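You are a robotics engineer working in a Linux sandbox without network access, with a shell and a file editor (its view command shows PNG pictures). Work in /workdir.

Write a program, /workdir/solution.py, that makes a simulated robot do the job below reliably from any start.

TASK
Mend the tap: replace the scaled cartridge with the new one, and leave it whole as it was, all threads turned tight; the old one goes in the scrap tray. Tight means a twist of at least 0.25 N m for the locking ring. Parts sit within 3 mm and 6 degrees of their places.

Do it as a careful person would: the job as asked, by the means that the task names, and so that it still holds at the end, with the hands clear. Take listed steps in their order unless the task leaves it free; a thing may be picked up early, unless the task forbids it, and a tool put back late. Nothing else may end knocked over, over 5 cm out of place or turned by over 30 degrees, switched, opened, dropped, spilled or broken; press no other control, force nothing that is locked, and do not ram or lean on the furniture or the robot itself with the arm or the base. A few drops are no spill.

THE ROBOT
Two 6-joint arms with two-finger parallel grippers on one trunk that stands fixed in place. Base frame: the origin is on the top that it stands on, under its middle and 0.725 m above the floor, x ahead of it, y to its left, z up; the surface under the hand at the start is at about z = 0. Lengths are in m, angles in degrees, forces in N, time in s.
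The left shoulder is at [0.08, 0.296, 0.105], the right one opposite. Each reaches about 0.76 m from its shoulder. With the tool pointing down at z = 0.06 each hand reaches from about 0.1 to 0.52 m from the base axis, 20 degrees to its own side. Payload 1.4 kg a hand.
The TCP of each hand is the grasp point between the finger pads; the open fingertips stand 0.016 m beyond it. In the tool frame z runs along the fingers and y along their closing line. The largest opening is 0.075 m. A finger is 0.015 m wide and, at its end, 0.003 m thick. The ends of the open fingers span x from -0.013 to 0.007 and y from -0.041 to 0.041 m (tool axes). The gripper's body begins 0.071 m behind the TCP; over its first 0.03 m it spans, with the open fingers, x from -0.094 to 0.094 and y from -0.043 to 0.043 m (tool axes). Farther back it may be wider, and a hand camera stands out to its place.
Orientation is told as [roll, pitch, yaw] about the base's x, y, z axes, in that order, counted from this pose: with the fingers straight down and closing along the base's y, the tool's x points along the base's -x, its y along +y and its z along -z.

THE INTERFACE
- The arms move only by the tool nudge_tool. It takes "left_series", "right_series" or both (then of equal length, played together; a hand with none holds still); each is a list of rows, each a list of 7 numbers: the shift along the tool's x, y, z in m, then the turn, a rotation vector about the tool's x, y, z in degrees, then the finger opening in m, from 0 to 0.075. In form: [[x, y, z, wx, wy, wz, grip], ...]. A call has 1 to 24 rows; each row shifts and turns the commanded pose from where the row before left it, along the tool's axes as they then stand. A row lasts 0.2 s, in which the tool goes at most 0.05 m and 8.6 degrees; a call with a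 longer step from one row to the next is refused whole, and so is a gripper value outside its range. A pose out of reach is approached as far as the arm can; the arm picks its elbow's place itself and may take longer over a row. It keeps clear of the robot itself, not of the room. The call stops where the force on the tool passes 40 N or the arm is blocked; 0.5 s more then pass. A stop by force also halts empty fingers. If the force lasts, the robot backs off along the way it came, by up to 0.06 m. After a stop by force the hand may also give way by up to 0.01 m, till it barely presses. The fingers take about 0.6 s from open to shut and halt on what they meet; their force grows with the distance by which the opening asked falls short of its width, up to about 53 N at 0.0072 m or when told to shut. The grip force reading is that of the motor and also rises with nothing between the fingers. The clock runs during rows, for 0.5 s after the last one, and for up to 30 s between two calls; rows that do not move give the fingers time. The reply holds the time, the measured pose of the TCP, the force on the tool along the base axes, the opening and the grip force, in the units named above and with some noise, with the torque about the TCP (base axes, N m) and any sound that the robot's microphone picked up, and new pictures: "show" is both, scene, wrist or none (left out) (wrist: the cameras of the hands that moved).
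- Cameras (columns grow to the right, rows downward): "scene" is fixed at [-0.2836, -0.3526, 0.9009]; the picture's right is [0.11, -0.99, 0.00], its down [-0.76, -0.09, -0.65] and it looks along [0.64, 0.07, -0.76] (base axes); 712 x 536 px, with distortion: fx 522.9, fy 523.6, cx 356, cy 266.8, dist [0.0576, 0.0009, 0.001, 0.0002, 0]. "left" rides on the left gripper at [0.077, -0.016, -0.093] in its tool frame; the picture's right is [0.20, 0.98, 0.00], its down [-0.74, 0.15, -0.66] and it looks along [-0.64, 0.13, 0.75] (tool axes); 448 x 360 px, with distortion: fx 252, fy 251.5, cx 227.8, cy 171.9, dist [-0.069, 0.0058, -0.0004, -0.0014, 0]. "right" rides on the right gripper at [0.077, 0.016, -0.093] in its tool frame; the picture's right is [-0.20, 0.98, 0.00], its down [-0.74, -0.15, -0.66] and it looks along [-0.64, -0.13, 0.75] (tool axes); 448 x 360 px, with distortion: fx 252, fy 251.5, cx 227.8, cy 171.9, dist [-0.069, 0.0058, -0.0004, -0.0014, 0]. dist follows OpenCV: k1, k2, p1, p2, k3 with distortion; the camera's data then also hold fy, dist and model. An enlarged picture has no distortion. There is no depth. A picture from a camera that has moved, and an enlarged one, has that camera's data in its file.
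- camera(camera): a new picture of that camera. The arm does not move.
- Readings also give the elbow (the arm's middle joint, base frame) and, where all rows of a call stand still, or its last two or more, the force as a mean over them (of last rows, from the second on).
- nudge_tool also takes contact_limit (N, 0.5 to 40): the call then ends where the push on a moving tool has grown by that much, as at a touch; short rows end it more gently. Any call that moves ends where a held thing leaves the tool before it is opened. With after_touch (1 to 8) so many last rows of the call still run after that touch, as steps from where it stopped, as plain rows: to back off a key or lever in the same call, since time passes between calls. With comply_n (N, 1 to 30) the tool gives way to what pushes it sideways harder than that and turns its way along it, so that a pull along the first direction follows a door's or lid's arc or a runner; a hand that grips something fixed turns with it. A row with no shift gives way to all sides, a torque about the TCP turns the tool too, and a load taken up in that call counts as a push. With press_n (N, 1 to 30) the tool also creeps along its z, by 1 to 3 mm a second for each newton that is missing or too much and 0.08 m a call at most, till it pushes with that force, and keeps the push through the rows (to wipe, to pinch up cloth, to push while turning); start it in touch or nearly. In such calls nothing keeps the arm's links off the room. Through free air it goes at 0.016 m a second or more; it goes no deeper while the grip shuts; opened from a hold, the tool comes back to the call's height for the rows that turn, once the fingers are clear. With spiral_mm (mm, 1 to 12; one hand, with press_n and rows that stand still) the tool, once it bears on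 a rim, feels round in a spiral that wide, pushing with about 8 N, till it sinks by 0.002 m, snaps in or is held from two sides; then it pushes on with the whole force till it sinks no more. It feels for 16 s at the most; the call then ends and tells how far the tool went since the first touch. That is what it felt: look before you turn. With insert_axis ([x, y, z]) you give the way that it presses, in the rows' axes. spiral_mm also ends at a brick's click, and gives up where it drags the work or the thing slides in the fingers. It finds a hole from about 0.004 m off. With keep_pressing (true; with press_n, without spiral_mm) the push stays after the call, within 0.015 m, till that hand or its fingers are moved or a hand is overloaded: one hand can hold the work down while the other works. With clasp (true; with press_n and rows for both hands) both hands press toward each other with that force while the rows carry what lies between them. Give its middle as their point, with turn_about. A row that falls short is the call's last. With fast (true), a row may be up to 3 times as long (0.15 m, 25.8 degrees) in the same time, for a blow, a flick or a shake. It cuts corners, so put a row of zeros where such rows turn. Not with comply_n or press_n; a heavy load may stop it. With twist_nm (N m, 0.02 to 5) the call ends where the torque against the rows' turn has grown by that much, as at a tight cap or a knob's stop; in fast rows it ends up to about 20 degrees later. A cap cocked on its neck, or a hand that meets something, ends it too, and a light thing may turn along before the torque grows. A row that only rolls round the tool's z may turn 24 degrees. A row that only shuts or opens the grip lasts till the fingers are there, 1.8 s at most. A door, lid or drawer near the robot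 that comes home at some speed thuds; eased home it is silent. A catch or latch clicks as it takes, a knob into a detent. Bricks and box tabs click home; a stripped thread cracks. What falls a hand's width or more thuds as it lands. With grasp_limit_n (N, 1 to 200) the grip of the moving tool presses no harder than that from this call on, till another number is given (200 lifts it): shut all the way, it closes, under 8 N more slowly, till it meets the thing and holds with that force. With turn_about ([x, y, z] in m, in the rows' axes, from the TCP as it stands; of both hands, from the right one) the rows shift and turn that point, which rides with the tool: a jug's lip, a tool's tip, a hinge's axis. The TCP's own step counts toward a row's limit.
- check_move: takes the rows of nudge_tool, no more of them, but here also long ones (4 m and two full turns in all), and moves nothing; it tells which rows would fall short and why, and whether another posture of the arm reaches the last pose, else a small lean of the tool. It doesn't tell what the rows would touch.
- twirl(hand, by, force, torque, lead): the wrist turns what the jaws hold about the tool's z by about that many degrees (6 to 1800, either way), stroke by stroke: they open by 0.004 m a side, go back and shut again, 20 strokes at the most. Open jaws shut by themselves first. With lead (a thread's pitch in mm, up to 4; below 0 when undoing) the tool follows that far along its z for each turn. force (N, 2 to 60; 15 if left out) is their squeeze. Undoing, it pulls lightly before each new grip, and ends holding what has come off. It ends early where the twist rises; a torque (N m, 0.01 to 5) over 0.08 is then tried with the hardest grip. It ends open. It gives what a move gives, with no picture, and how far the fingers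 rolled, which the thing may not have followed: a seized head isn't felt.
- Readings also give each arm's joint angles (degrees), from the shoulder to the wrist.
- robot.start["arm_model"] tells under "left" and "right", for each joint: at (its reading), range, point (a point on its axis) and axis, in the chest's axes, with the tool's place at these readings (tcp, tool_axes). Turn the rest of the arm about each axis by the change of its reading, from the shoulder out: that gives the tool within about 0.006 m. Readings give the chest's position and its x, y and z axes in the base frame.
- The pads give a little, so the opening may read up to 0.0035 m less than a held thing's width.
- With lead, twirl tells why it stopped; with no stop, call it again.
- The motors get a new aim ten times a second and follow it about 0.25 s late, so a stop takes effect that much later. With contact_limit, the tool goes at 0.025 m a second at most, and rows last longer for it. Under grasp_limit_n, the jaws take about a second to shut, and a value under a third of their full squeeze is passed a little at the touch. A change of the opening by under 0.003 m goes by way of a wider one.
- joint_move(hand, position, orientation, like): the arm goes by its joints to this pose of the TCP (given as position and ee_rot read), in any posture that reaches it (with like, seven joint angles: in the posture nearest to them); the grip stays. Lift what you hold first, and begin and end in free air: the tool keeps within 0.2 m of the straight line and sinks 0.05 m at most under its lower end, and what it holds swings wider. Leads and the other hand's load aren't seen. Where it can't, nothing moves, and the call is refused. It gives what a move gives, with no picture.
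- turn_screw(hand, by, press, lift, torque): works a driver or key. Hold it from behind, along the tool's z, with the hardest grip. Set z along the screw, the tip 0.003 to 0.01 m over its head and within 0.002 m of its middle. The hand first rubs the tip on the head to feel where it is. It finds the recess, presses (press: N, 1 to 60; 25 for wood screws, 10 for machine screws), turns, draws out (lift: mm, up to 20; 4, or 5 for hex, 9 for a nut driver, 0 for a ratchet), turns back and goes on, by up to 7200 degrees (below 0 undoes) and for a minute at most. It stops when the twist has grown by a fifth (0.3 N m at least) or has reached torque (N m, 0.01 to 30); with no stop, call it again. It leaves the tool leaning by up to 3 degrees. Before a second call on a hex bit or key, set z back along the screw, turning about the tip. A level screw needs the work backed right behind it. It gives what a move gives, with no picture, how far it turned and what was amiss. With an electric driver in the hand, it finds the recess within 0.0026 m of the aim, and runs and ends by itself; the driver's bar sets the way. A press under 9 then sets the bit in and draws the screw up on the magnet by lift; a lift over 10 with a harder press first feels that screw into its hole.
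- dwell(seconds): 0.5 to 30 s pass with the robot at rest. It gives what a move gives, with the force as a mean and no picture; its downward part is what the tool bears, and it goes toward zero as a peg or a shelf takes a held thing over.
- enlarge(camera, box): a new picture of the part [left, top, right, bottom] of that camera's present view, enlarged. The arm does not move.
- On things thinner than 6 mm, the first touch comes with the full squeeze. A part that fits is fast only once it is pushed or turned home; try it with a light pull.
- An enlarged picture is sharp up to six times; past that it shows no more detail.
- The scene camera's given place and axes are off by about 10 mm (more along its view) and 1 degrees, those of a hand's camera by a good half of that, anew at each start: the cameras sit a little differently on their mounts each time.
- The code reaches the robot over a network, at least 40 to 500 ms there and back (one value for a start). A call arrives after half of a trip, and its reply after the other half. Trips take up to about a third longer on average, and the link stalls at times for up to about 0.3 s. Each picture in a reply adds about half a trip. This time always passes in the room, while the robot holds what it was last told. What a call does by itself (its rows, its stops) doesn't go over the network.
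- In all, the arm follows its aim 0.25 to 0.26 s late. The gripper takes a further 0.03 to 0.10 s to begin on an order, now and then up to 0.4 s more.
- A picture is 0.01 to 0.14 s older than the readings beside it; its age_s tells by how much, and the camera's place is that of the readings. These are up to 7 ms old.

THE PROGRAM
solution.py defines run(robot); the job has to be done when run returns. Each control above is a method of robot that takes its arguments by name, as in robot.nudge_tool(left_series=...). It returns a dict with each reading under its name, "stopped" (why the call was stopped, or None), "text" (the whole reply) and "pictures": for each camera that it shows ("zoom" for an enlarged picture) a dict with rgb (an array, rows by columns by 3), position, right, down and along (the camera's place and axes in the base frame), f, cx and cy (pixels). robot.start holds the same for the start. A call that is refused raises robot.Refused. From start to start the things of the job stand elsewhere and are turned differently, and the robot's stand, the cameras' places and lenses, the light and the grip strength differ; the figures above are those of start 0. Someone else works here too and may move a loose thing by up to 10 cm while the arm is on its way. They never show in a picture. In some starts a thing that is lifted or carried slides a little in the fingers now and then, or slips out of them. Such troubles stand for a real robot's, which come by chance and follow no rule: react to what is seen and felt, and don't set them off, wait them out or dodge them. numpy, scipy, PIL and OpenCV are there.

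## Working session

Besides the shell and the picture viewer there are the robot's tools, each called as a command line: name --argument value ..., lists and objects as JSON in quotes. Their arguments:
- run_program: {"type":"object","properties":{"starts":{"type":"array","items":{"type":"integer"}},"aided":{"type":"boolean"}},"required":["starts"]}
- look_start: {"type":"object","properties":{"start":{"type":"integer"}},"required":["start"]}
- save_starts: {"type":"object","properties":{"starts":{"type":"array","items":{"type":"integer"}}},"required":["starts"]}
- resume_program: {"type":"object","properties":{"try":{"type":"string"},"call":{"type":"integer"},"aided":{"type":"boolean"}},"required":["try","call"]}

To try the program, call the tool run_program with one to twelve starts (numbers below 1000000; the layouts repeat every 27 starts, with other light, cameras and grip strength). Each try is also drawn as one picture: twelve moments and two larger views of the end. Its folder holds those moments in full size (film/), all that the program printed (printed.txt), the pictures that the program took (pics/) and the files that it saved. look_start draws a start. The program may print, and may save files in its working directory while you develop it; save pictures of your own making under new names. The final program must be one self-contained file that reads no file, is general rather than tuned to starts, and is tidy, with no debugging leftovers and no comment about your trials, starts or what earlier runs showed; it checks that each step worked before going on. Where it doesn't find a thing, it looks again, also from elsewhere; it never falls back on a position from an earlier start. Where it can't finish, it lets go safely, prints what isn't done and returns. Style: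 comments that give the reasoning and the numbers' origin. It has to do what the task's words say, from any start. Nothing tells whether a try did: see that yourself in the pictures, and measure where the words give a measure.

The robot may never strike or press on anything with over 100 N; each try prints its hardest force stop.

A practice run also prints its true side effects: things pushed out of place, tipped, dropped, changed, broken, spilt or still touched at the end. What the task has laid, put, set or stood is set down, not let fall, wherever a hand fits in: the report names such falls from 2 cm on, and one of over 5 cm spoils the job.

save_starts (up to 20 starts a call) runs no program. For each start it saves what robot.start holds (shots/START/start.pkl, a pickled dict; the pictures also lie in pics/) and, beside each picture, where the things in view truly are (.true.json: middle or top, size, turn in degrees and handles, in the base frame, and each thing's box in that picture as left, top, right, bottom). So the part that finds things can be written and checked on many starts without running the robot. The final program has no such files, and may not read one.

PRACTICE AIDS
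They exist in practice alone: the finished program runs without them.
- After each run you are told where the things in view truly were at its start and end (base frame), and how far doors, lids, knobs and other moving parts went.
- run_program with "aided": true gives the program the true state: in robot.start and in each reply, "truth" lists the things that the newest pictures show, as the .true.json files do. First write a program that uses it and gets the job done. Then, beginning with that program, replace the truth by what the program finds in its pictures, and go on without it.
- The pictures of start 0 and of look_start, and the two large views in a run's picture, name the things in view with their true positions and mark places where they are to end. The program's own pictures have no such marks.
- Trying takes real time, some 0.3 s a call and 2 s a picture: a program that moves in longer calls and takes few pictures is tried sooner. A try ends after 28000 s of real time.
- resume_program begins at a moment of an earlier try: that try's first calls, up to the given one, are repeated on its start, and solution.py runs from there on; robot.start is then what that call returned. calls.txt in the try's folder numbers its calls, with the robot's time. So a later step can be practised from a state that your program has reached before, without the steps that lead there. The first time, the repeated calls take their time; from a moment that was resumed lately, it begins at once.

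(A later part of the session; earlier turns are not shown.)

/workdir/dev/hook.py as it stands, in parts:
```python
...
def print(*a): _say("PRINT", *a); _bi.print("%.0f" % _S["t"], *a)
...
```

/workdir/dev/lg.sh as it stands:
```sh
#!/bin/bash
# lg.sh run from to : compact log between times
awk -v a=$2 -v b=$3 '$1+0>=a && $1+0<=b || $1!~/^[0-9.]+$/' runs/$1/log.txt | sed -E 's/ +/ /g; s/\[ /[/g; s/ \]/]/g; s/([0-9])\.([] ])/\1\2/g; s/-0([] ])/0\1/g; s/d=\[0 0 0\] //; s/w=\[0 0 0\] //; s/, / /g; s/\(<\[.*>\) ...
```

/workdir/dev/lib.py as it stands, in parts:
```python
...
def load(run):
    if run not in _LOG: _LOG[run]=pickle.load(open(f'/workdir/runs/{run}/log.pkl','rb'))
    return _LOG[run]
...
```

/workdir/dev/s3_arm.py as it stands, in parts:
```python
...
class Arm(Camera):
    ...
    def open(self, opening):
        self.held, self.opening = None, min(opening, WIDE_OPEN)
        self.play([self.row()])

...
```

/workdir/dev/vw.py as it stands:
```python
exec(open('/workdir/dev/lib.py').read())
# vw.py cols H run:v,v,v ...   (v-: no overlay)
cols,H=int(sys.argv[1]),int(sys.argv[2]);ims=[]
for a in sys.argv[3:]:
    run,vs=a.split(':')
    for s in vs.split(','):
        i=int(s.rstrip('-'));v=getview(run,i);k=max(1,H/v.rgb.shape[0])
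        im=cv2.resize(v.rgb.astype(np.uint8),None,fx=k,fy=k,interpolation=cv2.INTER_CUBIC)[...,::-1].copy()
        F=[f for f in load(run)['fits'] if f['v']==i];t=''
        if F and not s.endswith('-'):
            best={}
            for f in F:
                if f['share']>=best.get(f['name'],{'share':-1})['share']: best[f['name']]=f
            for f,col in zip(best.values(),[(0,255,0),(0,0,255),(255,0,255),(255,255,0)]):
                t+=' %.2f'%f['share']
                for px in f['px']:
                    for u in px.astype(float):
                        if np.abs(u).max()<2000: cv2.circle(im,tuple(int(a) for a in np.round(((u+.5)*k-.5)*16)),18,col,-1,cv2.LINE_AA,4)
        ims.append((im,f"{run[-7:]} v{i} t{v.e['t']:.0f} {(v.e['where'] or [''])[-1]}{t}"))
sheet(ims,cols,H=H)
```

```bash
cd /workdir; dev/lg.sh 018_start116 575 640 190 | grep -v "settled" | head -70
```

```text
 576.0 #390 r 1r d=[-0.6 -0.3 13.8] w=[0.7 0.4 0.3] g=59 -> p=[330.8 -304.5 40.3] e=[-1.3 4.0 -0.6] F=[-0.1 -0.7 0.7] Tz=0.01 o=58.7
 576.9 #391 r 1r d=[1.1 -0.1 3.5] w=[0 0.1 0.2] g=59 -> p=[330.6 -304.5 36] e=[-1.3 3.9 -0.6] F=[1.2 -0.2 0.4] Tz=0.02 o=58.7
 576.9 TRACK_LOOSE right handle
 576.9 seek v106 handle 0.70/76 [0.1 1.3 0.6][0 0 -0.2] -> <[329.1 -304.9 1.4][-4.4 -0.3 -76]>
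 578.7 #393 r 1r d=[-1 0.4 12.6] w=[0.1 0.3 0.4] g=59 -> p=[329.1 -304.3 23.5] e=[-1.5 4.1 -1.2] F=[2.5 -0.1 -0.1] Tz=0.03 o=58.7
 579.7 #394 r 1r d=[-1.6 -0.1 0] w=[-0.1 0 -0.2] g=59 -> p=[329 -304.4 21.5] e=[-1.5 4.7 -1.3] F=[-1.4 -0.3 -0.6] Tz=0.0 o=58.7
 579.7 TRACK_LOOSE right handle
 579.7 seek v107 handle 0.65/71 [-0.1 0.7 0.6][-0.1 -0.1 0] -> <[329.8 -304.6 2][-4.5 -0.3 -75.9]>
 582.0 #396 r 1r d=[-2.3 0.3 -2.6] w=[0 -0.4 -0.3] g=59 -> p=[332.2 -304.4 23.5] e=[-1.4 4.3 -1.1] F=[-1.6 1.1 -1.0] Tz=-0.01 o=58.7
 582.0 TRACK_LOOSE right handle
 582.0 seek v108 handle 0.62/68 [-0.2 0 0.2][0 0 0.1] -> <[329.8 -304.4 2.2][-4.5 -0.4 -75.9]>
 584.5 #398 r 1r g=0 gl30 -> p=[331.9 -304.3 24.2] e=[-1.3 4.3 -1.0] F=[-0.5 -0.1 -0.4] Tz=-0.03 o=43.1
 586.1 #399 r 4r d=[1.9 -0.6 -24.9] g=0 -> p=[332.3 -305 45.2] e=[-1.3 4.4 -1.1] F=[3.8 0.9 -2.0] Tz=0.05 o=43.1
 586.1 fit v109 handle 0.70/66 [-0.1 -0.2 -0.6][0 0 -0.2] -> <[329.6 -305.4 23.4][-4.5 -0.1 -76.1]>
 586.1 seek v109 handle 0.70/66 [-0.1 -0.2 -0.6][0 0 -0.2] -> <[329.6 -305.4 23.4][-4.5 -0.1 -76.1]>
 586.1 PUT_ON handle
 586.1 CHOOSE right handle <[302.2 -136.2 92.7][-3.7 -0.3 -47]> (<[1 0 22][-180 0 -105]>)
 586.1 = <[1 0 22][-180 0 -105]>
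 591.0 #402 r 13r d=[-6.7 155.9 -104.8] w=[-6.3 -2.5 -28.2] g=0 -> p=[303.7 -133.8 156] e=[-1.2 1.5 28.3] F=[-3.2 -3.4 -2.5] Tz=0.02 o=43.2
 591.0 fit v110 handle 0.31/29 [-0.1 -0.3 -0.1][-0.6 0.1 -0.9] -> <[302.3 -135.1 133.9][-2.3 -0.7 -47.6]>
 591.0 seek v110 handle 0.56/52 [1.1 2.9 -2.3][8 -2 -1.6] -> <[305.4 -133.9 131.6][6.3 -2.8 -48.4]>
 591.0 seek v111 1.00/53 [0.1 -3.2 -1.9][-0.2 -0.1 0.1] -> <[295.9 -142.8 2.3][-4 -0.4 -46.9]>
 594.2 #405 r 2r d=[3.4 -0.6 13.8] w=[-0.5 2.6 -1.4] g=0 -> p=[302.2 -135.1 143.7] e=[-1.0 3.6 29.3] F=[0.4 -1.0 -0.7] Tz=-0.03 o=43.2
 595.2 #406 r 1r d=[1.9 -0.3 1.4] w=[-0.4 0.5 -0.3] g=0 -> p=[301.7 -135.7 142.7] e=[-0.7 4.0 29.5] F=[0.0 0.7 -0.3] Tz=-0.07 o=43.2
 595.2 fit v112 handle 0.51/47 [0.2 -0.1 0.1][-0.2 0 -0.3] -> <[302.4 -136.3 118.4][3.8 -1.7 -47.4]>
 595.2 seek v112 handle 0.53/48 [0.5 2.9 8.6][7.7 -2 0.1] -> <[304.1 -134.7 127.1][11.7 -3.7 -47.3]>
 595.2 seek v113 1.00/62 [0.9 0.9 -0.2][0.1 0.4 -0.2] -> <[297.1 -142.9 2][-3.9 0 -47.1]>
 599.3 #409 r 1r d=[0.1 -1.5 5.7] w=[-0.4 -0.1 -0.3] g=0 -> p=[301.6 -136.8 136.5] e=[-0.3 4.2 30.1] F=[2.4 0.9 1.4] Tz=0.03 o=43.2
 600.2 #410 r 1r d=[-0.1 -0.6 -0.6] w=[-0.1 -0.3 0.3] g=0 -> p=[302.5 -137.7 136.4] e=[-0.2 4.2 29.7] F=[3.2 2.3 0.1] Tz=-0.02 o=43.2
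 601.2 #411 r 1r d=[0.3 0.6 -0.7] w=[0.1 -0.3 -0.1] g=0 -> p=[302.4 -137.7 136.4] e=[-0.2 3.8 29.8] F=[2.4 2.1 -0.2] Tz=0.01 o=43.2
 602.1 #412 r 1r d=[0.2 0.5 -0.7] w=[0.1 0.1 0] g=0 -> p=[301.8 -137 136.2] e=[-0.2 3.8 29.9] F=[2.2 0.8 -0.2] Tz=0.02 o=43.2
 602.1 PRESS [-49.7 -46.6 -997.7] 0.034 9
 604.1 #413 r 5r d=[0 -0.2 19] g=0 cl9 -> p=[301.1 -138.5 132.5] e=[-0.1 2.7 29.8] F=[-0.8 0.0 -0.3] Tz=0.0 o=43.2 STOP5
 605.7 #414 r 5r d=[-0.9 0.6 19] w=[0.1 1.1 -0.1] g=0 cl9 -> p=[299.5 -139.8 132.6] e=[-0.2 3.4 29.9] F=[-3.2 -1.4 -0.6] Tz=0.01 o=43.2 STOP4
 605.7 LIFT_OFF 0.114
 606.9 #415 r 2r d=[-0.1 0.1 -7.7] g=0 -> p=[301.1 -138.6 137.7] e=[-0.3 4.4 29.9] F=[-0.9 0.5 -1.7] Tz=-0.01 o=43.2
 606.9 fit v114 handle 0.53/49 [0.1 0.1 -0.1][0.3 0 -0.1] -> <[301.7 -139.1 113.3][3.8 -1.2 -47.1]>
 606.9 seek v114 handle 0.53/49 [0.1 0.1 -0.1][0.3 0.1 -0.2] -> <[301.7 -139.1 113.3][3.8 -1.1 -47.2]>
 606.9 seek v115 1.00/61 [-0.6 -0.4 1.1][-0.4 -0.3 0.1] -> <[296.5 -142.6 3.1][-4.3 -0.3 -46.9]>
 610.3 #418 r 1r d=[-1.8 2.2 -0.7] w=[0.4 0.2 0] g=0 -> p=[302 -137 138.7] e=[-0.3 4.3 30.0] F=[-1.4 -0.9 -2.1] Tz=0.0 o=43.2
 611.2 #419 r 1r d=[-0.3 1.3 0.5] w=[0.4 0.3 0.1] g=0 -> p=[300.9 -135.2 138.3] e=[-0.4 4.7 30.0] F=[-0.3 -0.4 -2.0] Tz=0.04 o=43.2
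 612.2 #420 r 1r d=[-0.3 -0.8 0.1] w=[0.3 -0.1 0.1] g=0 -> p=[302 -135.8 138] e=[-0.7 5.0 29.8] F=[0.5 0.4 -0.7] Tz=-0.02 o=43.2
 613.1 #421 r 1r d=[0.4 0.2 -0.2] w=[0 -0.4 -0.1] g=0 -> p=[302.2 -134.5 137.3] e=[-0.7 4.8 29.9] F=[1.5 1.1 -0.3] Tz=0.03 o=43.2
 613.1 PRESS [-51.7 -55.4 -997.1] 0.034 9
 615.0 #422 r 5r d=[-0.2 -0.2 19] g=0 cl9 -> p=[301.2 -135.7 133.1] e=[-0.6 3.8 29.8] F=[-0.4 -0.2 -1.3] Tz=0.0 o=43.2 STOP5
 616.5 #423 r 5r d=[-1.2 0.2 19] w=[0.1 1 -0.1] g=0 cl9 -> p=[300.8 -135.5 133.1] e=[-0.7 4.0 29.9] F=[-0.1 -0.5 1.5] Tz=-0.01 o=43.2 STOP4
 616.5 LIFT_OFF 0.114
 617.6 #424 r 2r d=[0 0.1 -8.1] g=0 -> p=[301.1 -135 136.8] e=[-0.9 5.0 29.9] F=[-3.6 -2.8 -3.4] Tz=0.0 o=43.2
 617.6 fit v116 handle 0.60/56 [0.3 0 -0.1][0 -0.1 -0.3] -> <[301.8 -136.1 112.3][3.1 -1.7 -47.3]>
 617.6 seek v116 handle 0.60/56 [0.3 0 -0.1][0 0.1 -0.3] -> <[301.8 -136.1 112.3][3.1 -1.5 -47.3]>
 617.6 seek v117 1.00/62 [-0.9 -0.1 -1.1][0.3 0.4 0.1] -> <[295.7 -142.1 2.1][-4 0.2 -46.8]>
 621.2 #427 r 1r d=[1 -1 -0.4] w=[-0.8 -0.6 -0.5] g=0 -> p=[302.3 -136.1 136.9] e=[-0.5 4.7 30.3] F=[3.3 2.7 0.4] Tz=-0.06 o=43.2
 622.2 #428 r 1r d=[1.5 0.6 -0.3] w=[-0.4 -0.3 -0.1] g=0 -> p=[299.3 -136.7 137.4] e=[-0.2 4.1 30.3] F=[0.5 1.6 -0.4] Tz=-0.03 o=43.2
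 623.2 #429 r 1r d=[-1.5 -0.4 0] w=[-0.1 0.3 -0.1] g=0 -> p=[299 -136.7 137.5] e=[0.1 4.3 30.9] F=[-2.4 -1.7 -3.0] Tz=0.04 o=43.2
 624.1 #430 r 1r d=[-1.7 -0.6 0.1] w=[0.2 0.1 0.5] g=0 -> p=[301.1 -136.2 137.2] e=[0.1 4.2 30.5] F=[-2.7 -0.5 -3.0] Tz=0.04 o=43.2
 624.1 PRESS [-52.9 -45.9 -997.5] 0.034 9
 625.9 #431 r 5r d=[-0.1 -0.3 19] g=0 cl9 -> p=[304 -134.3 119.4] e=[-0.1 3.5 30.6] F=[2.1 -0.2 1.0] Tz=0.03 o=43.2
 627.5 #432 r 5r d=[4.7 -0.6 19] w=[-0.2 0.7 0.1] g=0 cl9 -> p=[305.1 -134.3 114.7] e=[-0.2 2.7 30.3] F=[-1.4 0.6 0.3] Tz=0.02 o=43.1 heard: snap STOP4
 629.2 #433 r 5r d=[6.2 -0.1 18.9] w=[-0.3 1.5 -0.2] g=0 cl9 -> p=[305.3 -134.1 114.2] e=[-0.1 1.6 30.3] F=[-0.6 -0.6 -1.1] Tz=0.0 o=43.1 heard: pop STOP5
 629.2 LET_GO right
 630.4 #434 r 1r g=58 -> p=[305.3 -134 114.2] e=[-0.1 1.6 30.3] F=[-0.3 -0.4 0.4] Tz=0.01 o=58.0
 631.7 #435 r 3r d=[-1.3 0.4 -31.3] g=58 -> p=[307 -132.8 145.2] e=[-0.1 1.7 30.3] F=[-3.1 -1.7 -2.1] Tz=-0.02 o=58.0
 631.7 SEE_ON_TAP handle
 631.7 seek v118 1.00/73 [0.7 0.1 0.8][-0.5 -0.4 -0.2] -> <[296.3 -142.5 2.8][-4.5 -0.3 -47.1]>
 631.7 seek v118 seated 0.83/83 [0 -0.1 -10.8][0.2 0 10.3] -> <[301.1 -137.4 92.7][-4.3 -0.4 -48.8]>
 631.7 = <[-0.1 -0.1 90.2][0.2 -0.1 -1.7]>
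 631.7 WITHDRAW
 631.7 LOOKOUT right 0
 636.5 #437 r 11r d=[117.6 -114.6 -43] w=[6.2 -15.9 29.6] g=58 -> p=[239.9 -299.5 167.1] e=[-0.1 -13.7 -0.1] F=[0.9 0.6 1.1] Tz=-0.02 o=58.0
 636.5 CALIBRATE
```

```bash
cd /workdir; python3 - <<'E'
import pickle
V=pickle.load(open("runs/018_start116/log.pkl","rb"))["views"]
for i in range(108,119):
    t=V[i]["truth"].get("tap handle"); print(i,V[i]["where"][-1], t and (t["centre"],t["yaw"],t["tilt"],t["foot_top_z"]))
E
python3 dev/vw.py 3 358 018_start116:109,110,112
```

```text
108 track_loose ([0.304, -0.311, 0.013], -74.0, 0, [0.0, 0.027])
109 track_held ([0.305, -0.311, 0.035], -74.0, 0, [0.022, 0.048])
110 track_held ([0.279, -0.143, 0.142], -48.0, 5, [0.124, 0.16])
111 track_tap ([0.279, -0.143, 0.142], -48.0, 5, [0.124, 0.16])
112 track_held ([0.276, -0.144, 0.129], -47.0, 3, [0.114, 0.145])
113 track_tap ([0.276, -0.144, 0.129], -47.0, 3, [0.113, 0.145])
114 track_held ([0.276, -0.148, 0.124], -47.0, 3, [0.108, 0.14])
115 track_tap ([0.276, -0.148, 0.124], -47.0, 3, [0.108, 0.14])
116 track_held ([0.277, -0.145, 0.123], -47.0, 2, [0.108, 0.139])
117 track_tap ([0.277, -0.145, 0.123], -47.0, 2, [0.108, 0.139])
118 track_tap ([0.28, -0.143, 0.103], -47.0, 1, [0.09, 0.117])
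```

View /tmp/m.png

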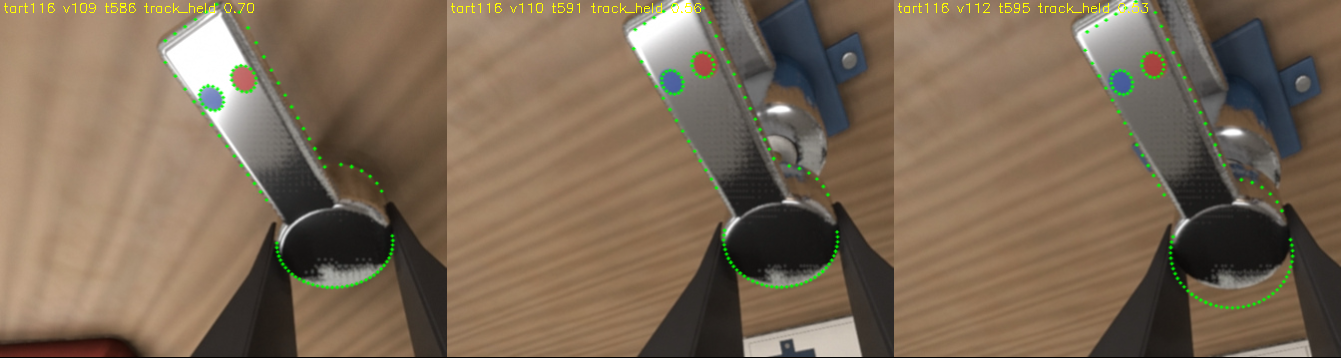

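```bash
cd /workdir; cat runs/018_start127/printed.txt; grep -E "PRINT|FETCH|PICK_UP|PARK|SET_DOWN|PUT_ON|RECOVER|STRIP|REFIT|SCRAP|SEARCH|LOCATE|heard" runs/018_start127/log.txt | sed -E 's/ +/ /g; s/<\[.*>//; s/#[0-9]+ .*heard/heard/' | cut -c1-70 | awk '{printf "%s | ", $0} END {print ""}' | fold -w 230
```

```text
67 Trouble: the cover dome slipped.
548 Trouble: the cover dome slipped.
870 Trouble: the cover dome slipped.
972 The tap is mended.
 7.1 SEARCH new cartridge |  7.1 STRIP handle |  7.1 FETCH right handle . |  7.1 PICK_UP right handle  |  30.1 heard: pop |  30.1 PARK right (right) |  30.1 SET_DOWN right [ 380. -280. 0.] wood |  43.8 STRIP cover dome |  43.8 FET
CH right cover dome . |  43.8 PICK_UP right cover dome  |  62.3 heard: pop |  62.3 PARK right (right) |  62.3 SET_DOWN right [ 255. -490. 0.] wood |  67.4 heard: thud stopped in row 16 (right hand): the held thing left  |  67.4 PR
INT Trouble: the cover dome slipped. |  67.4 RECOVER cover dome |  74.5 STRIP cover dome |  74.5 FETCH right cover dome . |  74.5 LOCATE right cover dome |  91.5 PICK_UP right cover dome  |  109.3 PARK right . |  109.3 SET_DOWN ri
ght [ 260. -485. 0.] wood |  115.0 SET_DOWN right [ 285. -450. 0.] wood |  116.7 SET_DOWN right [ 250. -430. 0.] wood |  130.2 LOCATE right cover dome |  138.6 PICK_UP right cover dome  |  154.2 PARK right (right) |  154.2 SET_DOW
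N right [ 310. -400. 0.] wood |  171.6 STRIP locking ring |  171.6 FETCH right locking ring . |  171.6 PICK_UP right locking ring  |  270.8 PARK right (right) |  270.8 SET_DOWN right [ 240. -505. 0.] wood |  287.7 SCRAP scaled car
tridge |  287.7 FETCH right scaled cartridge . |  287.7 PICK_UP right scaled cartridge  |  312.4 SET_DOWN right [ 425. -560. 4.] red |  321.8 LOCATE right scaled cartridge |  323.4 REFIT new cartridge |  323.4 FETCH right new cart
ridge . |  323.4 LOCATE right new cartridge |  330.8 PICK_UP right new cartridge  |  346.0 PUT_ON new cartridge |  366.0 REFIT locking ring |  366.0 FETCH right locking ring . |  366.0 LOCATE right locking ring |  372.0 PICK_UP ri
ght locking ring  |  386.4 PUT_ON locking ring |  524.8 REFIT cover dome |  524.8 FETCH right cover dome . |  524.8 LOCATE right cover dome |  532.8 PICK_UP right cover dome  |  545.1 PUT_ON cover dome |  548.1 PRINT Trouble: the 
cover dome slipped. |  548.1 RECOVER cover dome |  554.3 REFIT cover dome |  554.3 FETCH right cover dome . |  554.3 LOCATE right cover dome |  558.4 SEARCH cover dome 0.33 |  604.7 PICK_UP right cover dome  |  627.0 PARK right . 
|  627.0 SET_DOWN right [ 310. -400. 0.] wood |  641.7 LOCATE right cover dome |  650.5 PICK_UP right cover dome  |  667.8 PARK right . |  667.8 SET_DOWN right [ 310. -400. 0.] wood |  680.5 LOCATE right cover dome |  688.9 PICK_U
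P right cover dome  |  707.8 PARK right . |  707.8 SET_DOWN right [ 310. -400. 0.] wood |  721.0 LOCATE right cover dome |  729.9 PICK_UP right cover dome  |  747.5 PARK right . |  747.5 SET_DOWN right [ 310. -400. 0.] wood |  759
.8 LOCATE right cover dome |  768.2 PICK_UP right cover dome  |  785.9 PARK right . |  785.9 SET_DOWN right [ 310. -400. 0.] wood |  798.6 LOCATE right cover dome |  807.1 PICK_UP right cover dome  |  826.6 PARK right . |  826.6 S
ET_DOWN right [ 310. -400. 0.] wood |  839.5 LOCATE right cover dome |  848.1 PICK_UP right cover dome  |  866.1 PARK right . |  866.1 SET_DOWN right [ 310. -400. 0.] wood |  869.9 heard: thud stopped in row 6 (right hand): the he
ld thing left  |  869.9 PRINT Trouble: the cover dome slipped. |  869.9 RECOVER cover dome |  877.3 REFIT cover dome |  877.3 FETCH right cover dome . |  877.3 LOCATE right cover dome |  882.5 PICK_UP right cover dome  |  898.8 PU
T_ON cover dome |  916.9 heard: snap |  920.8 REFIT handle |  920.8 FETCH right handle . |  920.8 LOCATE right handle |  924.7 PICK_UP right handle  |  946.2 PUT_ON handle |  963.1 heard: snap stopped in row 4 (right hand): the fo
rce on the too |  971.5 PRINT The tap is mended. | 
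```

```bash
cd /workdir; python3 - <<'E'
import pickle, numpy as np
from scipy.spatial.transform import Rotation as R
D=pickle.load(open("runs/018_start127/log.pkl","rb")); V=D["views"]
F={}
for f in D["fits"]: F.setdefault(f["v"],[]).append(f)
for i,v in enumerate(V):
    if 595<v["t"]<790 and i in F:
        t=v["truth"].get("cover dome"); f=max(F[i],key=lambda f:f["share"]*f["count"]**.5)
        if "dome" not in f["name"]: continue
        z=f["pose"][:3,2]
        print(i,"%.0f"%v["t"],v["where"][-1], t and (t["centre"],t["tilt"]), "| fit %.2f tilt %.0f head %.0f"%(f["share"],np.degrees(np.arccos(z[2])),np.degrees(np.arctan2(z[1],z[0]))), (f["pose"][:3,3]*1000).round())
E
dev/lg.sh 018_start127 604 690 150 | grep -E "PICK|CHOOSE|= <|gl30|LET_GO|cl5|g=7" | head -40
```

```text
144 605 see_loose ([0.434, -0.448, 0.018], 180) | fit 0.75 tilt 179 head 172 [ 429. -450.   35.]
145 614 track_loose ([0.434, -0.448, 0.018], 180) | fit 0.69 tilt 178 head 106 [ 436. -445.   32.]
146 616 track_loose ([0.434, -0.448, 0.018], 180) | fit 0.69 tilt 177 head 108 [ 436. -444.   32.]
147 618 track_loose ([0.434, -0.448, 0.018], 180) | fit 0.77 tilt 177 head 95 [ 434. -446.   33.]
148 620 track_loose ([0.434, -0.448, 0.018], 180) | fit 0.71 tilt 177 head 111 [ 434. -447.   32.]
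149 622 track_loose ([0.434, -0.448, 0.018], 180) | fit 0.75 tilt 177 head 117 [ 434. -447.   32.]
150 627 track_held ([0.43, -0.45, 0.042], 179) | fit 0.85 tilt 177 head 131 [ 432. -449.   58.]
152 632 track_held ([0.304, -0.402, 0.167], 141) | fit 0.82 tilt 140 head 56 [ 302. -411.  180.]
153 635 track_held ([0.307, -0.4, 0.06], 102) | fit 0.81 tilt 102 head 69 [ 304. -416.   67.]
155 647 see_loose ([0.306, -0.405, 0.029], 90) | fit 0.89 tilt 91 head 66 [ 294. -422.   29.]
157 650 see_loose ([0.306, -0.405, 0.029], 90) | fit 0.77 tilt 90 head 66 [ 286. -420.   30.]
158 658 track_loose ([0.306, -0.405, 0.029], 90) | fit 0.90 tilt 91 head 67 [ 297. -425.   34.]
159 659 track_loose ([0.306, -0.405, 0.029], 90) | fit 0.88 tilt 92 head 67 [ 296. -426.   34.]
160 661 track_loose ([0.306, -0.405, 0.029], 90) | fit 0.94 tilt 92 head 67 [ 296. -424.   34.]
161 663 track_loose ([0.306, -0.405, 0.029], 90) | fit 0.94 tilt 92 head 67 [ 297. -423.   35.]
162 665 track_loose ([0.306, -0.405, 0.029], 90) | fit 0.95 tilt 91 head 67 [ 297. -422.   35.]
163 668 track_held ([0.305, -0.405, 0.051], 90) | fit 0.98 tilt 92 head 67 [ 296. -423.   57.]
165 671 track_held ([0.313, -0.399, 0.164], 60) | fit 0.92 tilt 60 head 74 [ 306. -415.  155.]
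166 674 track_held ([0.314, -0.398, 0.055], 87) | fit 0.98 tilt 89 head 69 [ 305. -416.   60.]
168 685 see_loose ([0.314, -0.4, 0.029], 90) | fit 0.89 tilt 90 head 68 [ 304. -418.   26.]
170 689 see_loose ([0.314, -0.4, 0.029], 90) | fit 0.79 tilt 91 head 68 [ 295. -416.   30.]
171 697 track_loose ([0.314, -0.4, 0.029], 90) | fit 0.87 tilt 91 head 69 [ 306. -420.   35.]
172 698 track_loose ([0.314, -0.4, 0.029], 90) | fit 0.87 tilt 92 head 69 [ 306. -420.   34.]
173 700 track_loose ([0.314, -0.4, 0.029], 90) | fit 0.94 tilt 92 head 69 [ 306. -418.   34.]
174 702 track_loose ([0.314, -0.4, 0.029], 90) | fit 0.92 tilt 91 head 69 [ 306. -417.   34.]
175 704 track_loose ([0.314, -0.4, 0.029], 90) | fit 0.92 tilt 92 head 69 [ 305. -417.   35.]
176 708 track_held ([0.315, -0.4, 0.05], 90) | fit 1.00 tilt 92 head 69 [ 306. -418.   56.]
178 711 track_held ([0.316, -0.397, 0.161], 61) | fit 0.94 tilt 60 head 74 [ 309. -414.  152.]
179 713 track_held ([0.313, -0.399, 0.061], 87) | fit 0.98 tilt 89 head 68 [ 304. -416.   66.]
181 726 see_loose ([0.308, -0.398, 0.029], 90) | fit 0.86 tilt 90 head 67 [ 298. -417.   26.]
183 730 see_loose ([0.308, -0.398, 0.029], 90) | fit 0.78 tilt 91 head 68 [ 290. -414.   30.]
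184 738 track_loose ([0.308, -0.398, 0.029], 90) | fit 0.91 tilt 91 head 69 [ 299. -418.   34.]
185 739 track_loose ([0.308, -0.398, 0.029], 90) | fit 0.87 tilt 92 head 68 [ 300. -418.   35.]
186 741 track_loose ([0.308, -0.398, 0.029], 90) | fit 0.91 tilt 92 head 68 [ 299. -417.   34.]
187 742 track_loose ([0.308, -0.398, 0.029], 90) | fit 0.92 tilt 92 head 69 [ 300. -416.   34.]
188 744 track_loose ([0.308, -0.398, 0.029], 90) | fit 0.89 tilt 92 head 69 [ 300. -416.   34.]
189 748 track_held ([0.309, -0.397, 0.051], 90) | fit 1.00 tilt 92 head 69 [ 300. -415.   58.]
191 751 track_held ([0.314, -0.398, 0.166], 61) | fit 0.94 tilt 60 head 74 [ 307. -415.  157.]
192 753 track_held ([0.314, -0.398, 0.055], 87) | fit 0.98 tilt 88 head 68 [ 305. -416.   60.]
194 764 see_loose ([0.302, -0.397, 0.028], 90) | fit 0.79 tilt 89 head 68 [ 291. -413.   29.]
196 768 see_loose ([0.302, -0.397, 0.028], 90) | fit 0.80 tilt 91 head 67 [ 282. -414.   29.]
197 775 track_loose ([0.302, -0.397, 0.028], 90) | fit 0.93 tilt 91 head 69 [ 294. -417.   34.]
198 777 track_loose ([0.302, -0.397, 0.028], 90) | fit 0.90 tilt 92 head 68 [ 294. -418.   34.]
199 779 track_loose ([0.302, -0.397, 0.028], 90) | fit 0.88 tilt 92 head 68 [ 293. -417.   34.]
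200 781 track_loose ([0.302, -0.397, 0.028], 90) | fit 0.94 tilt 91 head 69 [ 294. -415.   34.]
201 783 track_loose ([0.302, -0.397, 0.028], 90) | fit 0.94 tilt 92 head 69 [ 294. -415.   34.]
202 786 track_held ([0.301, -0.397, 0.051], 90) | fit 0.98 tilt 92 head 69 [ 292. -414.   56.]
204 789 track_held ([0.312, -0.398, 0.164], 60) | fit 0.96 tilt 60 head 74 [ 304. -415.  155.]
 604.7 #443 r 8r d=[-130.8 -59.1 25.8] w=[3.2 0.1 17.7] g=71 -> p=[358.7 -433.9 166.2] e=[0.1 -10.0 -24.2] F=[-2.4 1.9 -2.7] Tz=0.03 o=71.2
 604.7 CHOOSE right cover dome <[429.3 -449.5 35.3][179.9 -0.8 -179.9]> 
 604.7 CHOOSE right cover dome <[429.3 -449.5 35.3][179.9 -0.8 -179.9]> (<[0 0 -15][0 0 0]>,<[2.6 0 -14.8][0 -10 0]>,<[5.1 0 -14.1][0 -20 0]>,<[7.5 0 
 604.7 = <[-9.6 0 -11.5][-22.8 33.8 -37]>
 604.7 PICK_UP right cover dome <[-9.6 0 -11.5][-22.8 33.8 -37]>
 611.8 #447 r 1r g=72 -> p=[358.9 -434.4 166.4] e=[0.1 -10.1 -24.3] F=[-1.7 1.0 -1.7] Tz=-0.02 o=71.2
 614.1 #448 r 8r d=[2 14.7 108] w=[1.9 -29.2 3.7] g=72 -> p=[430.5 -449.4 61.9] e=[0.0 -39.2 -29.6] F=[1.2 -1.1 1.1] Tz=0.0 o=71.2
 615.4 #450 r 1r d=[1.4 7.3 5.7] w=[-0.8 0.6 1.3] g=72 -> p=[433 -443 52.3] e=[1.1 -37.8 -31.0] F=[-1.9 -0.3 -0.5] Tz=0.02 o=71.2
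 616.3 #451 r 1r d=[-5.3 0.6 -1.2] w=[-0.6 -0.7 0.2] g=72 -> p=[439 -444.5 57.7] e=[1.7 -38.9 -31.2] F=[1.9 -1.8 0.7] Tz=0.0 o=71.2
 617.8 #453 r 2r d=[19.1 -1.4 18.4] w=[-0.4 0.9 0.3] g=72 -> p=[436.2 -443.6 33.4] e=[2.7 -38.2 -31.8] F=[1.5 -0.1 1.6] Tz=-0.04 o=71.2
 619.0 #455 r 1r d=[10 -3.3 11.6] w=[0 -0.2 0.1] g=72 -> p=[438.8 -445.7 20.6] e=[3.2 -39.3 -32.1] F=[-1.8 1.9 0.8] Tz=-0.02 o=71.2
 619.9 #456 r 1r d=[4.7 -2.3 -0.6] w=[0.3 0.9 0] g=72 -> p=[438.1 -445.8 20.3] e=[3.2 -39.3 -32.1] F=[2.3 0.4 2.2] Tz=0.03 o=71.2
 621.4 #458 r 1r d=[4.5 -2.7 0.4] w=[0.2 2 -0.3] g=72 -> p=[433.1 -446.5 17.9] e=[2.9 -37.8 -31.8] F=[-1.7 1.3 1.0] Tz=0.01 o=71.2
 622.2 #459 r 1r d=[0 0.5 1.2] w=[0.1 0.5 -0.1] g=72 -> p=[433.2 -446.8 16.4] e=[2.5 -37.0 -31.6] F=[-0.6 1.2 1.2] Tz=0.03 o=71.2
 624.2 #461 r 1r g=0 gl30 -> p=[431.1 -446.8 13.5] e=[2.2 -36.4 -31.6] F=[-1.1 0.5 0.1] Tz=0.01 o=56.2
 637.6 #472 r 4r d=[-9.7 0.3 11.4] g=0 cl5 -> p=[311.7 -397.5 34.1] e=[-1.4 40.9 -112.8] F=[-1.2 -0.8 2.5] Tz=0.04 o=56.3
 639.0 #473 r 4r d=[-11.2 -1.1 10.2] w=[0.2 -0.5 0] g=0 cl5 -> p=[311.9 -396.7 33.7] e=[-1.9 42.5 -114.0] F=[-0.1 -1.0 0.6] Tz=-0.02 o=55.7 STOP4
 639.0 LET_GO right
 640.0 #474 r 1r g=71 -> p=[311 -396.5 31.8] e=[-2.1 41.5 -113.4] F=[0.1 -0.2 -1.4] Tz=0.0 o=71.3
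 641.7 #475 r 5r d=[37.3 -1.5 -42.1] g=71 -> p=[312 -395.6 87.3] e=[-1.7 41.3 -113.0] F=[0.1 0.3 -0.7] Tz=0.01 o=71.3
 646.7 #477 r 21r d=[28 -55.5 -80] w=[-12.4 -39.1 -94.4] g=71 -> p=[255.4 -375.8 166.2] e=[-0.3 -10.1 -21.6] F=[-2.0 -0.4 -1.7] Tz=-0.03 o=71.3
 650.5 #481 r 6r d=[-28.8 91.2 7.4] w=[-5.6 0.1 -24.9] g=71 -> p=[301.1 -285.8 164.7] e=[0.0 -9.9 3.9] F=[-2.2 -1.2 -1.3] Tz=-0.01 o=71.3
 650.5 CHOOSE right cover dome <[286 -420.4 30.4][110.7 88.8 176.8]> 
 650.5 CHOOSE right cover dome <[286 -420.4 30.4][110.7 88.8 176.8]> (<[18.4 0 -15.4][0 -50 0]>,<[20.8 0 -12][0 -60 0]>,<[22.6 0 -8.2][0 -70 0]>,<[23.
 650.5 = <[20.8 0 12][180 -60 180]>
 650.5 PICK_UP right cover dome <[20.8 0 12][180 -60 180]>
 653.7 #485 r 1r g=72 -> p=[301.7 -285.8 165.5] e=[0.0 -10.0 3.9] F=[-1.5 -0.3 -0.6] Tz=-0.02 o=71.3
 657.7 #486 r 17r d=[50.2 -79 81.9] w=[-9 32.1 -65.7] g=72 -> p=[297.3 -397.3 84.2] e=[1.3 30.4 66.8] F=[-0.9 -0.2 0.2] Tz=0.03 o=71.3
 658.9 #488 r 1r d=[2.4 -9.9 -1.2] w=[0.5 1 -0.9] g=72 -> p=[304.3 -400.7 82.9] e=[1.8 31.2 68.0] F=[-2.6 0.8 -0.4] Tz=-0.03 o=71.3
 660.5 #490 r 2r d=[-16.5 -3.3 31.1] w=[0.3 0.4 0.2] g=72 -> p=[308.3 -403.1 50.5] e=[0.8 31.4 67.6] F=[0.4 0.7 1.5] Tz=-0.02 o=71.3
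 661.3 #491 r 1r d=[-0.3 2.2 3.2] w=[-0.5 0.2 -0.1] g=72 -> p=[306.3 -404.3 46.8] e=[1.3 31.7 67.8] F=[-0.2 -0.1 1.1] Tz=-0.02 o=71.3
 662.6 #493 r 1r d=[-8.4 1.1 10.3] w=[-0.1 0 0] g=72 -> p=[304.9 -402.9 33.2] e=[1.5 31.8 68.1] F=[1.0 -0.8 0.6] Tz=0.02 o=71.3
 663.4 #494 r 1r d=[-0.6 -0.5 -0.9] w=[0 -0.1 0.3] g=72 -> p=[304.8 -403.2 33.1] e=[1.6 31.8 68.0] F=[-1.6 0.0 -0.8] Tz=0.01 o=71.3
 664.6 #496 r 1r d=[-1.9 0 -2.2] w=[0.2 -0.2 0.1] g=72 -> p=[306.1 -401.1 33.9] e=[1.4 31.8 67.9] F=[-1.0 -1.6 0.4] Tz=0.04 o=71.3
 666.4 #498 r 1r g=0 gl30 -> p=[306 -401 34.1] e=[1.3 31.8 67.7] F=[0.5 -0.8 -0.3] Tz=-0.02 o=56.1
 676.5 #508 r 4r d=[-7.4 -0.3 13.1] g=0 cl5 -> p=[310.7 -396.4 34.6] e=[1.6 30.4 69.3] F=[2.2 -0.1 0.1] Tz=0.01 o=56.1 STOP4
 677.8 #509 r 4r d=[-9 -0.6 12.1] w=[0 -0.9 0.2] g=0 cl5 -> p=[310.9 -395.5 34.4] e=[1.6 30.4 69.4] F=[-0.5 -1.3 0.5] Tz=0.05 o=56.1 STOP3
 677.8 LET_GO right
 678.8 #510 r 1r g=71 -> p=[311.1 -395.2 33.5] e=[1.7 29.8 69.1] F=[-1.5 0.2 -0.1] Tz=-0.01 o=71.2
 680.5 #511 r 5r d=[26.9 1.4 -46.9] g=71 -> p=[310.6 -395.9 86.4] e=[1.8 29.9 69.1] F=[-0.6 1.0 -0.1] Tz=0.0 o=71.2
```

```bash
cd /workdir; sed -n 262,503p dev/s2_fit.py
```

```text
            weight = weights / (1 + (miss / tolerance) ** 2) ** 2 / tolerance ** 2 / 4
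            change -= np.linalg.solve(slopes.T @ (weight[:, None] * slopes) + np.eye(6),
                                      slopes.T @ (weight * miss) + change)
    matched = (np.abs(misses(change)) < max(0.7, 0.0003 * scale)) & (weights > 0)
    return posed(change), matched.mean(), matched.sum()


def merit(result):
    """Of two fits the better one has the larger share of its points on edges, and more of them."""
    _, share, count = result
    return share ** 2 * count


def seek(view, outline, guesses, spans, play, axes=np.eye(4), cell=0.002):
    """Slide each guess through a box with these axes, fit from the best places, and return the best fit."""
    offsets = lattice(spans, cell) @ axes[:3, :3].T
    scores, fits = np.array([slide(view, outline, guess, offsets, cell) for guess in guesses]), []
    while len(fits) < 6 and np.isfinite(scores).any():  # mirror images in the chrome make false optima
        which, where = np.unravel_index(np.argmax(scores), scores.shape)
        scores[which, length(offsets - offsets[where]) < 1.5 * cell] = -np.inf
        pose = shift(*offsets[where]) @ guesses[which]
        fits.append(fit(view, outline, pose, play, 1.5 * cell, frame(axes[:3, :3], place(pose))))
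    return max(fits, key=merit)


# ---------------------------------------------------------------------------- the parts

def around(pose, radius, height):
    """Points on a cylinder that stands at this pose."""
    foot = compass(24) * radius
    return apply(pose, np.vstack([foot, foot + UP * height]))


def swing(hold):
    """The angle from the fingers to the held part's axis; 0 when it is held from straight above."""
    return np.copysign(180 - tilt(hold), hold[0, 2])


def endwise(hold):
    """Whether the fingers close on the part's foot and top, and not on its sides."""
    return abs(hold[1, 2]) > 0.7


class Part:
    """A part of the tap. Its frame is at the middle of its foot; sizes are given in millimetres.

    posts: upright cylinders (y, radius, low, high) that together hold it, the gripped one first.
    grip: the TCP's height over the foot, such that the fingertips, 16 mm lower, stay clear of
    the table, the spout and the thread. seat: the foot's height on the tap. entry: the foot's height
    where the part begins to be guided. falls: the tilts at which it can lie when toppled.
    covers: cylinders (radius, low, high) that hide or confuse its edges when it is on the tap.
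    """

    def __init__(self, name, outline, posts, grip, seat, entry, falls, covers):
        self.name, self.outline, self.falls, self.covers = name, outline, falls, covers
        self.grip, self.seat, self.entry = grip * MM, seat * MM, entry * MM
        self.blocks = [around(shift(0, y, low), radius, high - low) for y, radius, low, high in np.array(posts) * MM]
        self.points, self.middle = np.vstack(self.blocks), self.blocks[0].mean(0)
        self.radius, self.height = posts[0][1] * MM, self.points[:, 2].max()

    def width(self, hold):
        return self.height if endwise(hold) else 2 * self.radius

    def seated_outline(self, eye):
        edges = self.outline(eye)
        for cover in self.covers:
            behind_post(edges, eye, *cover)
        return edges

    def resting(self, turned, spot):
        """The pose in which the part, turned so, rests on the table with its middle over a spot."""
        lowest = apply(turned, self.points)[:, 2].min()
        return shift(*spot - [*apply(turned, self.middle)[:2], lowest]) @ turned

    def turns(self, tilts):
        """The ways in which it can be turned at these tilts, as far as they look different."""
        if self is not HANDLE:
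            return [turn(z=yaw) @ turn(y=angle) for angle in tilts for yaw in range(0, 360, 15 if angle == 90 else 360)]
        # On its side the handle rolls 8 degrees, until the lever's edge lies on the table too.
        return [turn(z=yaw) @ turn(y=angle) @ turn(z=8 * np.sin(np.radians(angle)))
                for angle in tilts for yaw in range(0, 360, 6)]


CARTRIDGE = dict(posts=[(0, 17.5, 0, 36), (0, 12, 36, 46), (0, 4.5, 46, 66)], grip=41, seat=42, entry=62,
                 falls=[90], covers=[(22, -50, 20)])
OLD = Part("scaled cartridge", old_cartridge_outline, **CARTRIDGE)
NEW = Part("new cartridge", new_cartridge_outline, **CARTRIDGE)
RING = Part("locking ring", ring_outline, [(0, 25, 0, 26)], grip=22, seat=53.8, entry=67,
            falls=[90, 180], covers=[(12.5, 0, 34), (5.5, 0, 54)])
DOME = Part("cover dome", dome_outline, [(0, 28.5, 0, 36)], grip=24, seat=52.8, entry=82,
            falls=[90, 180], covers=[(29.5, -50, 1), (13.5, 0, 36), (5.5, 0, 56)])
HANDLE = Part("handle", handle_outline, [(0, 22, 0, 26)] + [(y, 14, 16, 26) for y in (-33, -50, -67)],
              grip=22, seat=89, entry=108, falls=[90, -90, 180], covers=[])


def tap_outline(stack, doubtful=None):
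    """The outline of the tap with parts on it at these poses; a doubtful one only hides."""
    def outline(eye):
        edges = plate_outline(eye)
        if DOME not in stack:
            edges.append(circle(eye, 28, 52, 1, "brass", 64))
            behind_post(edges, eye, 22, 53, 63)  # the thread
        for part, pose in stack.items():
            behind_post(edges, eye, part.radius / MM + 2, pose[2, 3] / MM, (pose[2, 3] + part.height) / MM + 2)
        if HANDLE in stack:
            behind_box(edges, eye, (-14, -81, 104), (14, 0, 117))
        # A feature high on the axis pins down the tilt far better than the flat plate does.
        top = HANDLE if HANDLE in stack else next(iter(stack), doubtful)
        if top is not doubtful:
            shown = handle_outline if top is HANDLE else stem_outline if RING in stack else neck_outline
            edges += placed(shown, eye, stack[top])
        return edges
    return outline


# ---------------------------------------------------------------------------- searching

def peaks(score, spacing, least, count):
    """The cells of the highest local maxima."""
    cells = np.argwhere((score >= ndimage.maximum_filter(score, spacing)) & (score > least))
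    return [tuple(cell) for cell in sorted(cells, key=lambda cell: -score[tuple(cell)])[:count]]


TABLE_CELL = 0.005
TABLE = grid((0.25, 0), 0.85, TABLE_CELL)  # all that the arms can reach


def blue_spots(view):
    """Places on the table with something blue. The leaflet's drawings have no wood round them."""
    blue, wood = (view.from_above(view.colour(name), TABLE + UP * 0.01) for name in ("blue", "wood"))
    blue, wood = ndimage.gaussian_filter(blue, 2.0), ndimage.uniform_filter(wood, 25)
    return [TABLE[cell] for cell in peaks(blue * (wood > 0.15), 9, 0.12, 5)]


def odd_spots(view):
    """Places with a small patch that is unlike the table or the tray round it."""
    ground = view.colour("ground")
    odd, ground = (view.from_above(image, TABLE + UP * 0.02) for image in (1 - ground, ground))
    patch = ndimage.gaussian_filter(odd, 2.0) - ndimage.uniform_filter(odd, 19)
    return [TABLE[cell] for cell in peaks(patch * (ndimage.uniform_filter(ground, 19) > 0.4), 9, 0.1, 30)]


def guess_tap(view, near):
    """Where about this place the plate's shape best matches the blue; it may be half a turn off."""
    cell = 0.002
    area = grid(near, 0.16, cell, 0.005)
    image = view.from_above(view.colour("blue") - 0.5 * view.colour("wood"), area).astype(np.float32)
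    spots = grid((0, 0), 0.084, cell).reshape(-1, 3)
    best = (-np.inf, None)
    for yaw in range(0, 360, 6):
        local = apply(turn(z=-yaw), spots) / MM
        x, y = np.abs(local[:, :2]).T
        outside = np.minimum(np.maximum(x - 45, y - 45), np.maximum(x - 67, y - 12))
        # Chrome mirrors both blue and wood, so what lies behind the tap tells nothing.
        marks = [Edges(local + UP * 5, UP, UP, "blue", outside < 14)]
        eye = apply(turn(z=-yaw), view.eye - near) / MM
        behind_box(behind_post(marks, eye, 29, 0, 110), eye, (-15, -100, 20), (15, 0, 116))
        pattern = (np.where(outside < 0, 1, -0.5) * marks[0].seen).reshape(-1, int(len(spots) ** 0.5))
        score = cv2.matchTemplate(image, pattern.astype(np.float32), cv2.TM_CCORR) / np.abs(pattern).sum() ** 0.5
        row, column = np.array(np.unravel_index(np.argmax(score), score.shape)) + len(pattern) // 2
        if score.max() > best[0]:
            best = (score.max(), shift(*area[row, column, :2]) @ turn(z=yaw))
    return best[1]


def measure_tap(view, guess, stack):
    """Fit the whole tap to a rough guess. Returns its pose, or None if the picture does not bear it out."""
    fits = []
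    for flip in (0, 180):  # the plate is alike both ways round: the handle decides
        guesses = [guess @ turn(z=flip + yaw) for yaw in (-8, 0, 8)]
        pose = seek(view, tap_outline(stack, HANDLE), guesses, (0.018, 0.018, 0), [0.012] * 3 + [3, 3, 6], cell=0.003)[0]
        fits.append(fit(view, tap_outline(stack), pose, [0.004] * 3 + [1.5] * 3, 0.004))
    support = [count - count * (1 / share - 1) if count else 0 for _, share, count in fits]  # hits less misses
    pose, share, count = fits[np.argmax(support)]
    return pose if share > 0.5 and count > 50 and np.ptp(support) > 20 else None


def has_colour(view, part, pose):
    """Tell the parts of like shape apart: only the ring is brass and only the new cartridge blue."""
    inside = np.vstack([part.middle + (part.blocks[0] - part.middle) * size for size in (0.6, 0.85)])
    name, owner = ("blue", NEW) if part in (OLD, NEW) else ("brass", RING)
    return (sample(view.colour(name), view.pixels(apply(pose, inside))[None]).mean() > 0.25) == (part is owner)


def edge_on(view, pose):
    """Whether neither end of a round part shows. It is then little more than two parallel lines."""
    return abs(unit(place(pose) - view.eye) @ pose[:3, 2]) < 0.27


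def stands_out(view, part, pose, least):
    """Whether the table or the tray shows round at least this share of a part, but not all through it.

    Even chrome mirrors the table over less than two thirds of itself.
    """
    inside = np.zeros_like(view.hidden)
    for block in part.blocks:
        cv2.fillConvexPoly(inside, view.hull(apply(pose, block)), 1)
    distance, ground = ndimage.distance_transform_edt(1 - inside) / view.scale(place(pose)), view.colour("ground")
    beside = (distance > 0.001) & (distance < 0.005) & (view.hidden == 0)
    return beside.any() and ground[beside].mean() > least and ground[inside > 0].mean() < 0.7


# Shares of an outline that lie on edges. A part in plain view gets 0.6 to 0.95, but chrome
# that mirrors the table as little as 0.35.
SURE, LIKELY = 0.47, 0.33


def measure_loose(view, part, spot, level):
    """Fit a part that stands or lies on the table near a spot. Returns its pose and its share on edges, or 0."""
    def on_ground(eye):  # what chrome mirrors can drown its edges, but it is seldom the table's colour
        edges = part.outline(eye)
        return edges + [Edges(edge.points, edge.along, edge.outward, "ground", edge.seen) for edge in edges]

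    def best(tilts):
        guesses = [part.resting(level @ turned, spot) for turned in part.turns(tilts)]
        span = 0.052 if part is HANDLE else 0.04  # the spot may be on the lever, or on a cartridge's neck
        pose = seek(view, on_ground, guesses, (span, span, 0), [0.008] * 3 + [2.5, 2.5, 8], level, 0.004)[0]
        # The table's height, by the readings, is uncertain too: that moves the part along the line of sight.
        guesses = [shift(*unit(place(pose) - view.eye) * depth) @ pose for depth in (0, -0.008, 0.008, -0.016, 0.016)]
        return seek(view, part.outline, guesses, (0.002, 0.002, 0), [0.005] * 3 + [2, 2, 4], view.pose)

    found = best([0])
    if found[1] < 0.8:
        toppled = best(part.falls)
        found = toppled if merit(toppled) > 1.3 * merit(found) else found
    pose, share, count = found
    # The leaflet and the robot are full of parallel lines; a true part may be at the table's edge, though.
    ground = 0.85 if share < SURE else 0.72 if edge_on(view, pose) else 0.45
    return pose, share if count > 30 and has_colour(view, part, pose) and stands_out(view, part, pose, ground) else 0.0


def measure_tray(view):
    """The middle of the largest red patch with wood beside it, and which share of the tray that is."""
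    area = TABLE + UP * 0.015
    red, wood = (view.from_above(view.colour(name), area) > 0.5 for name in ("red", "wood"))
    beside_wood = ndimage.uniform_filter(wood * 1.0, 9) > 0.3
    labels, count = ndimage.label(ndimage.binary_propagation(red & beside_wood, mask=ndimage.binary_closing(red)))
    if not count:
        return None, 0.0
    patch = area[labels == 1 + np.argmax(np.bincount(labels.ravel())[1:])][:, :2].astype(np.float32)
    middle, _, _ = cv2.minAreaRect(patch)
    return np.array([*middle, 0.0]), cv2.contourArea(cv2.convexHull(patch)) / (0.13 * 0.11)
```

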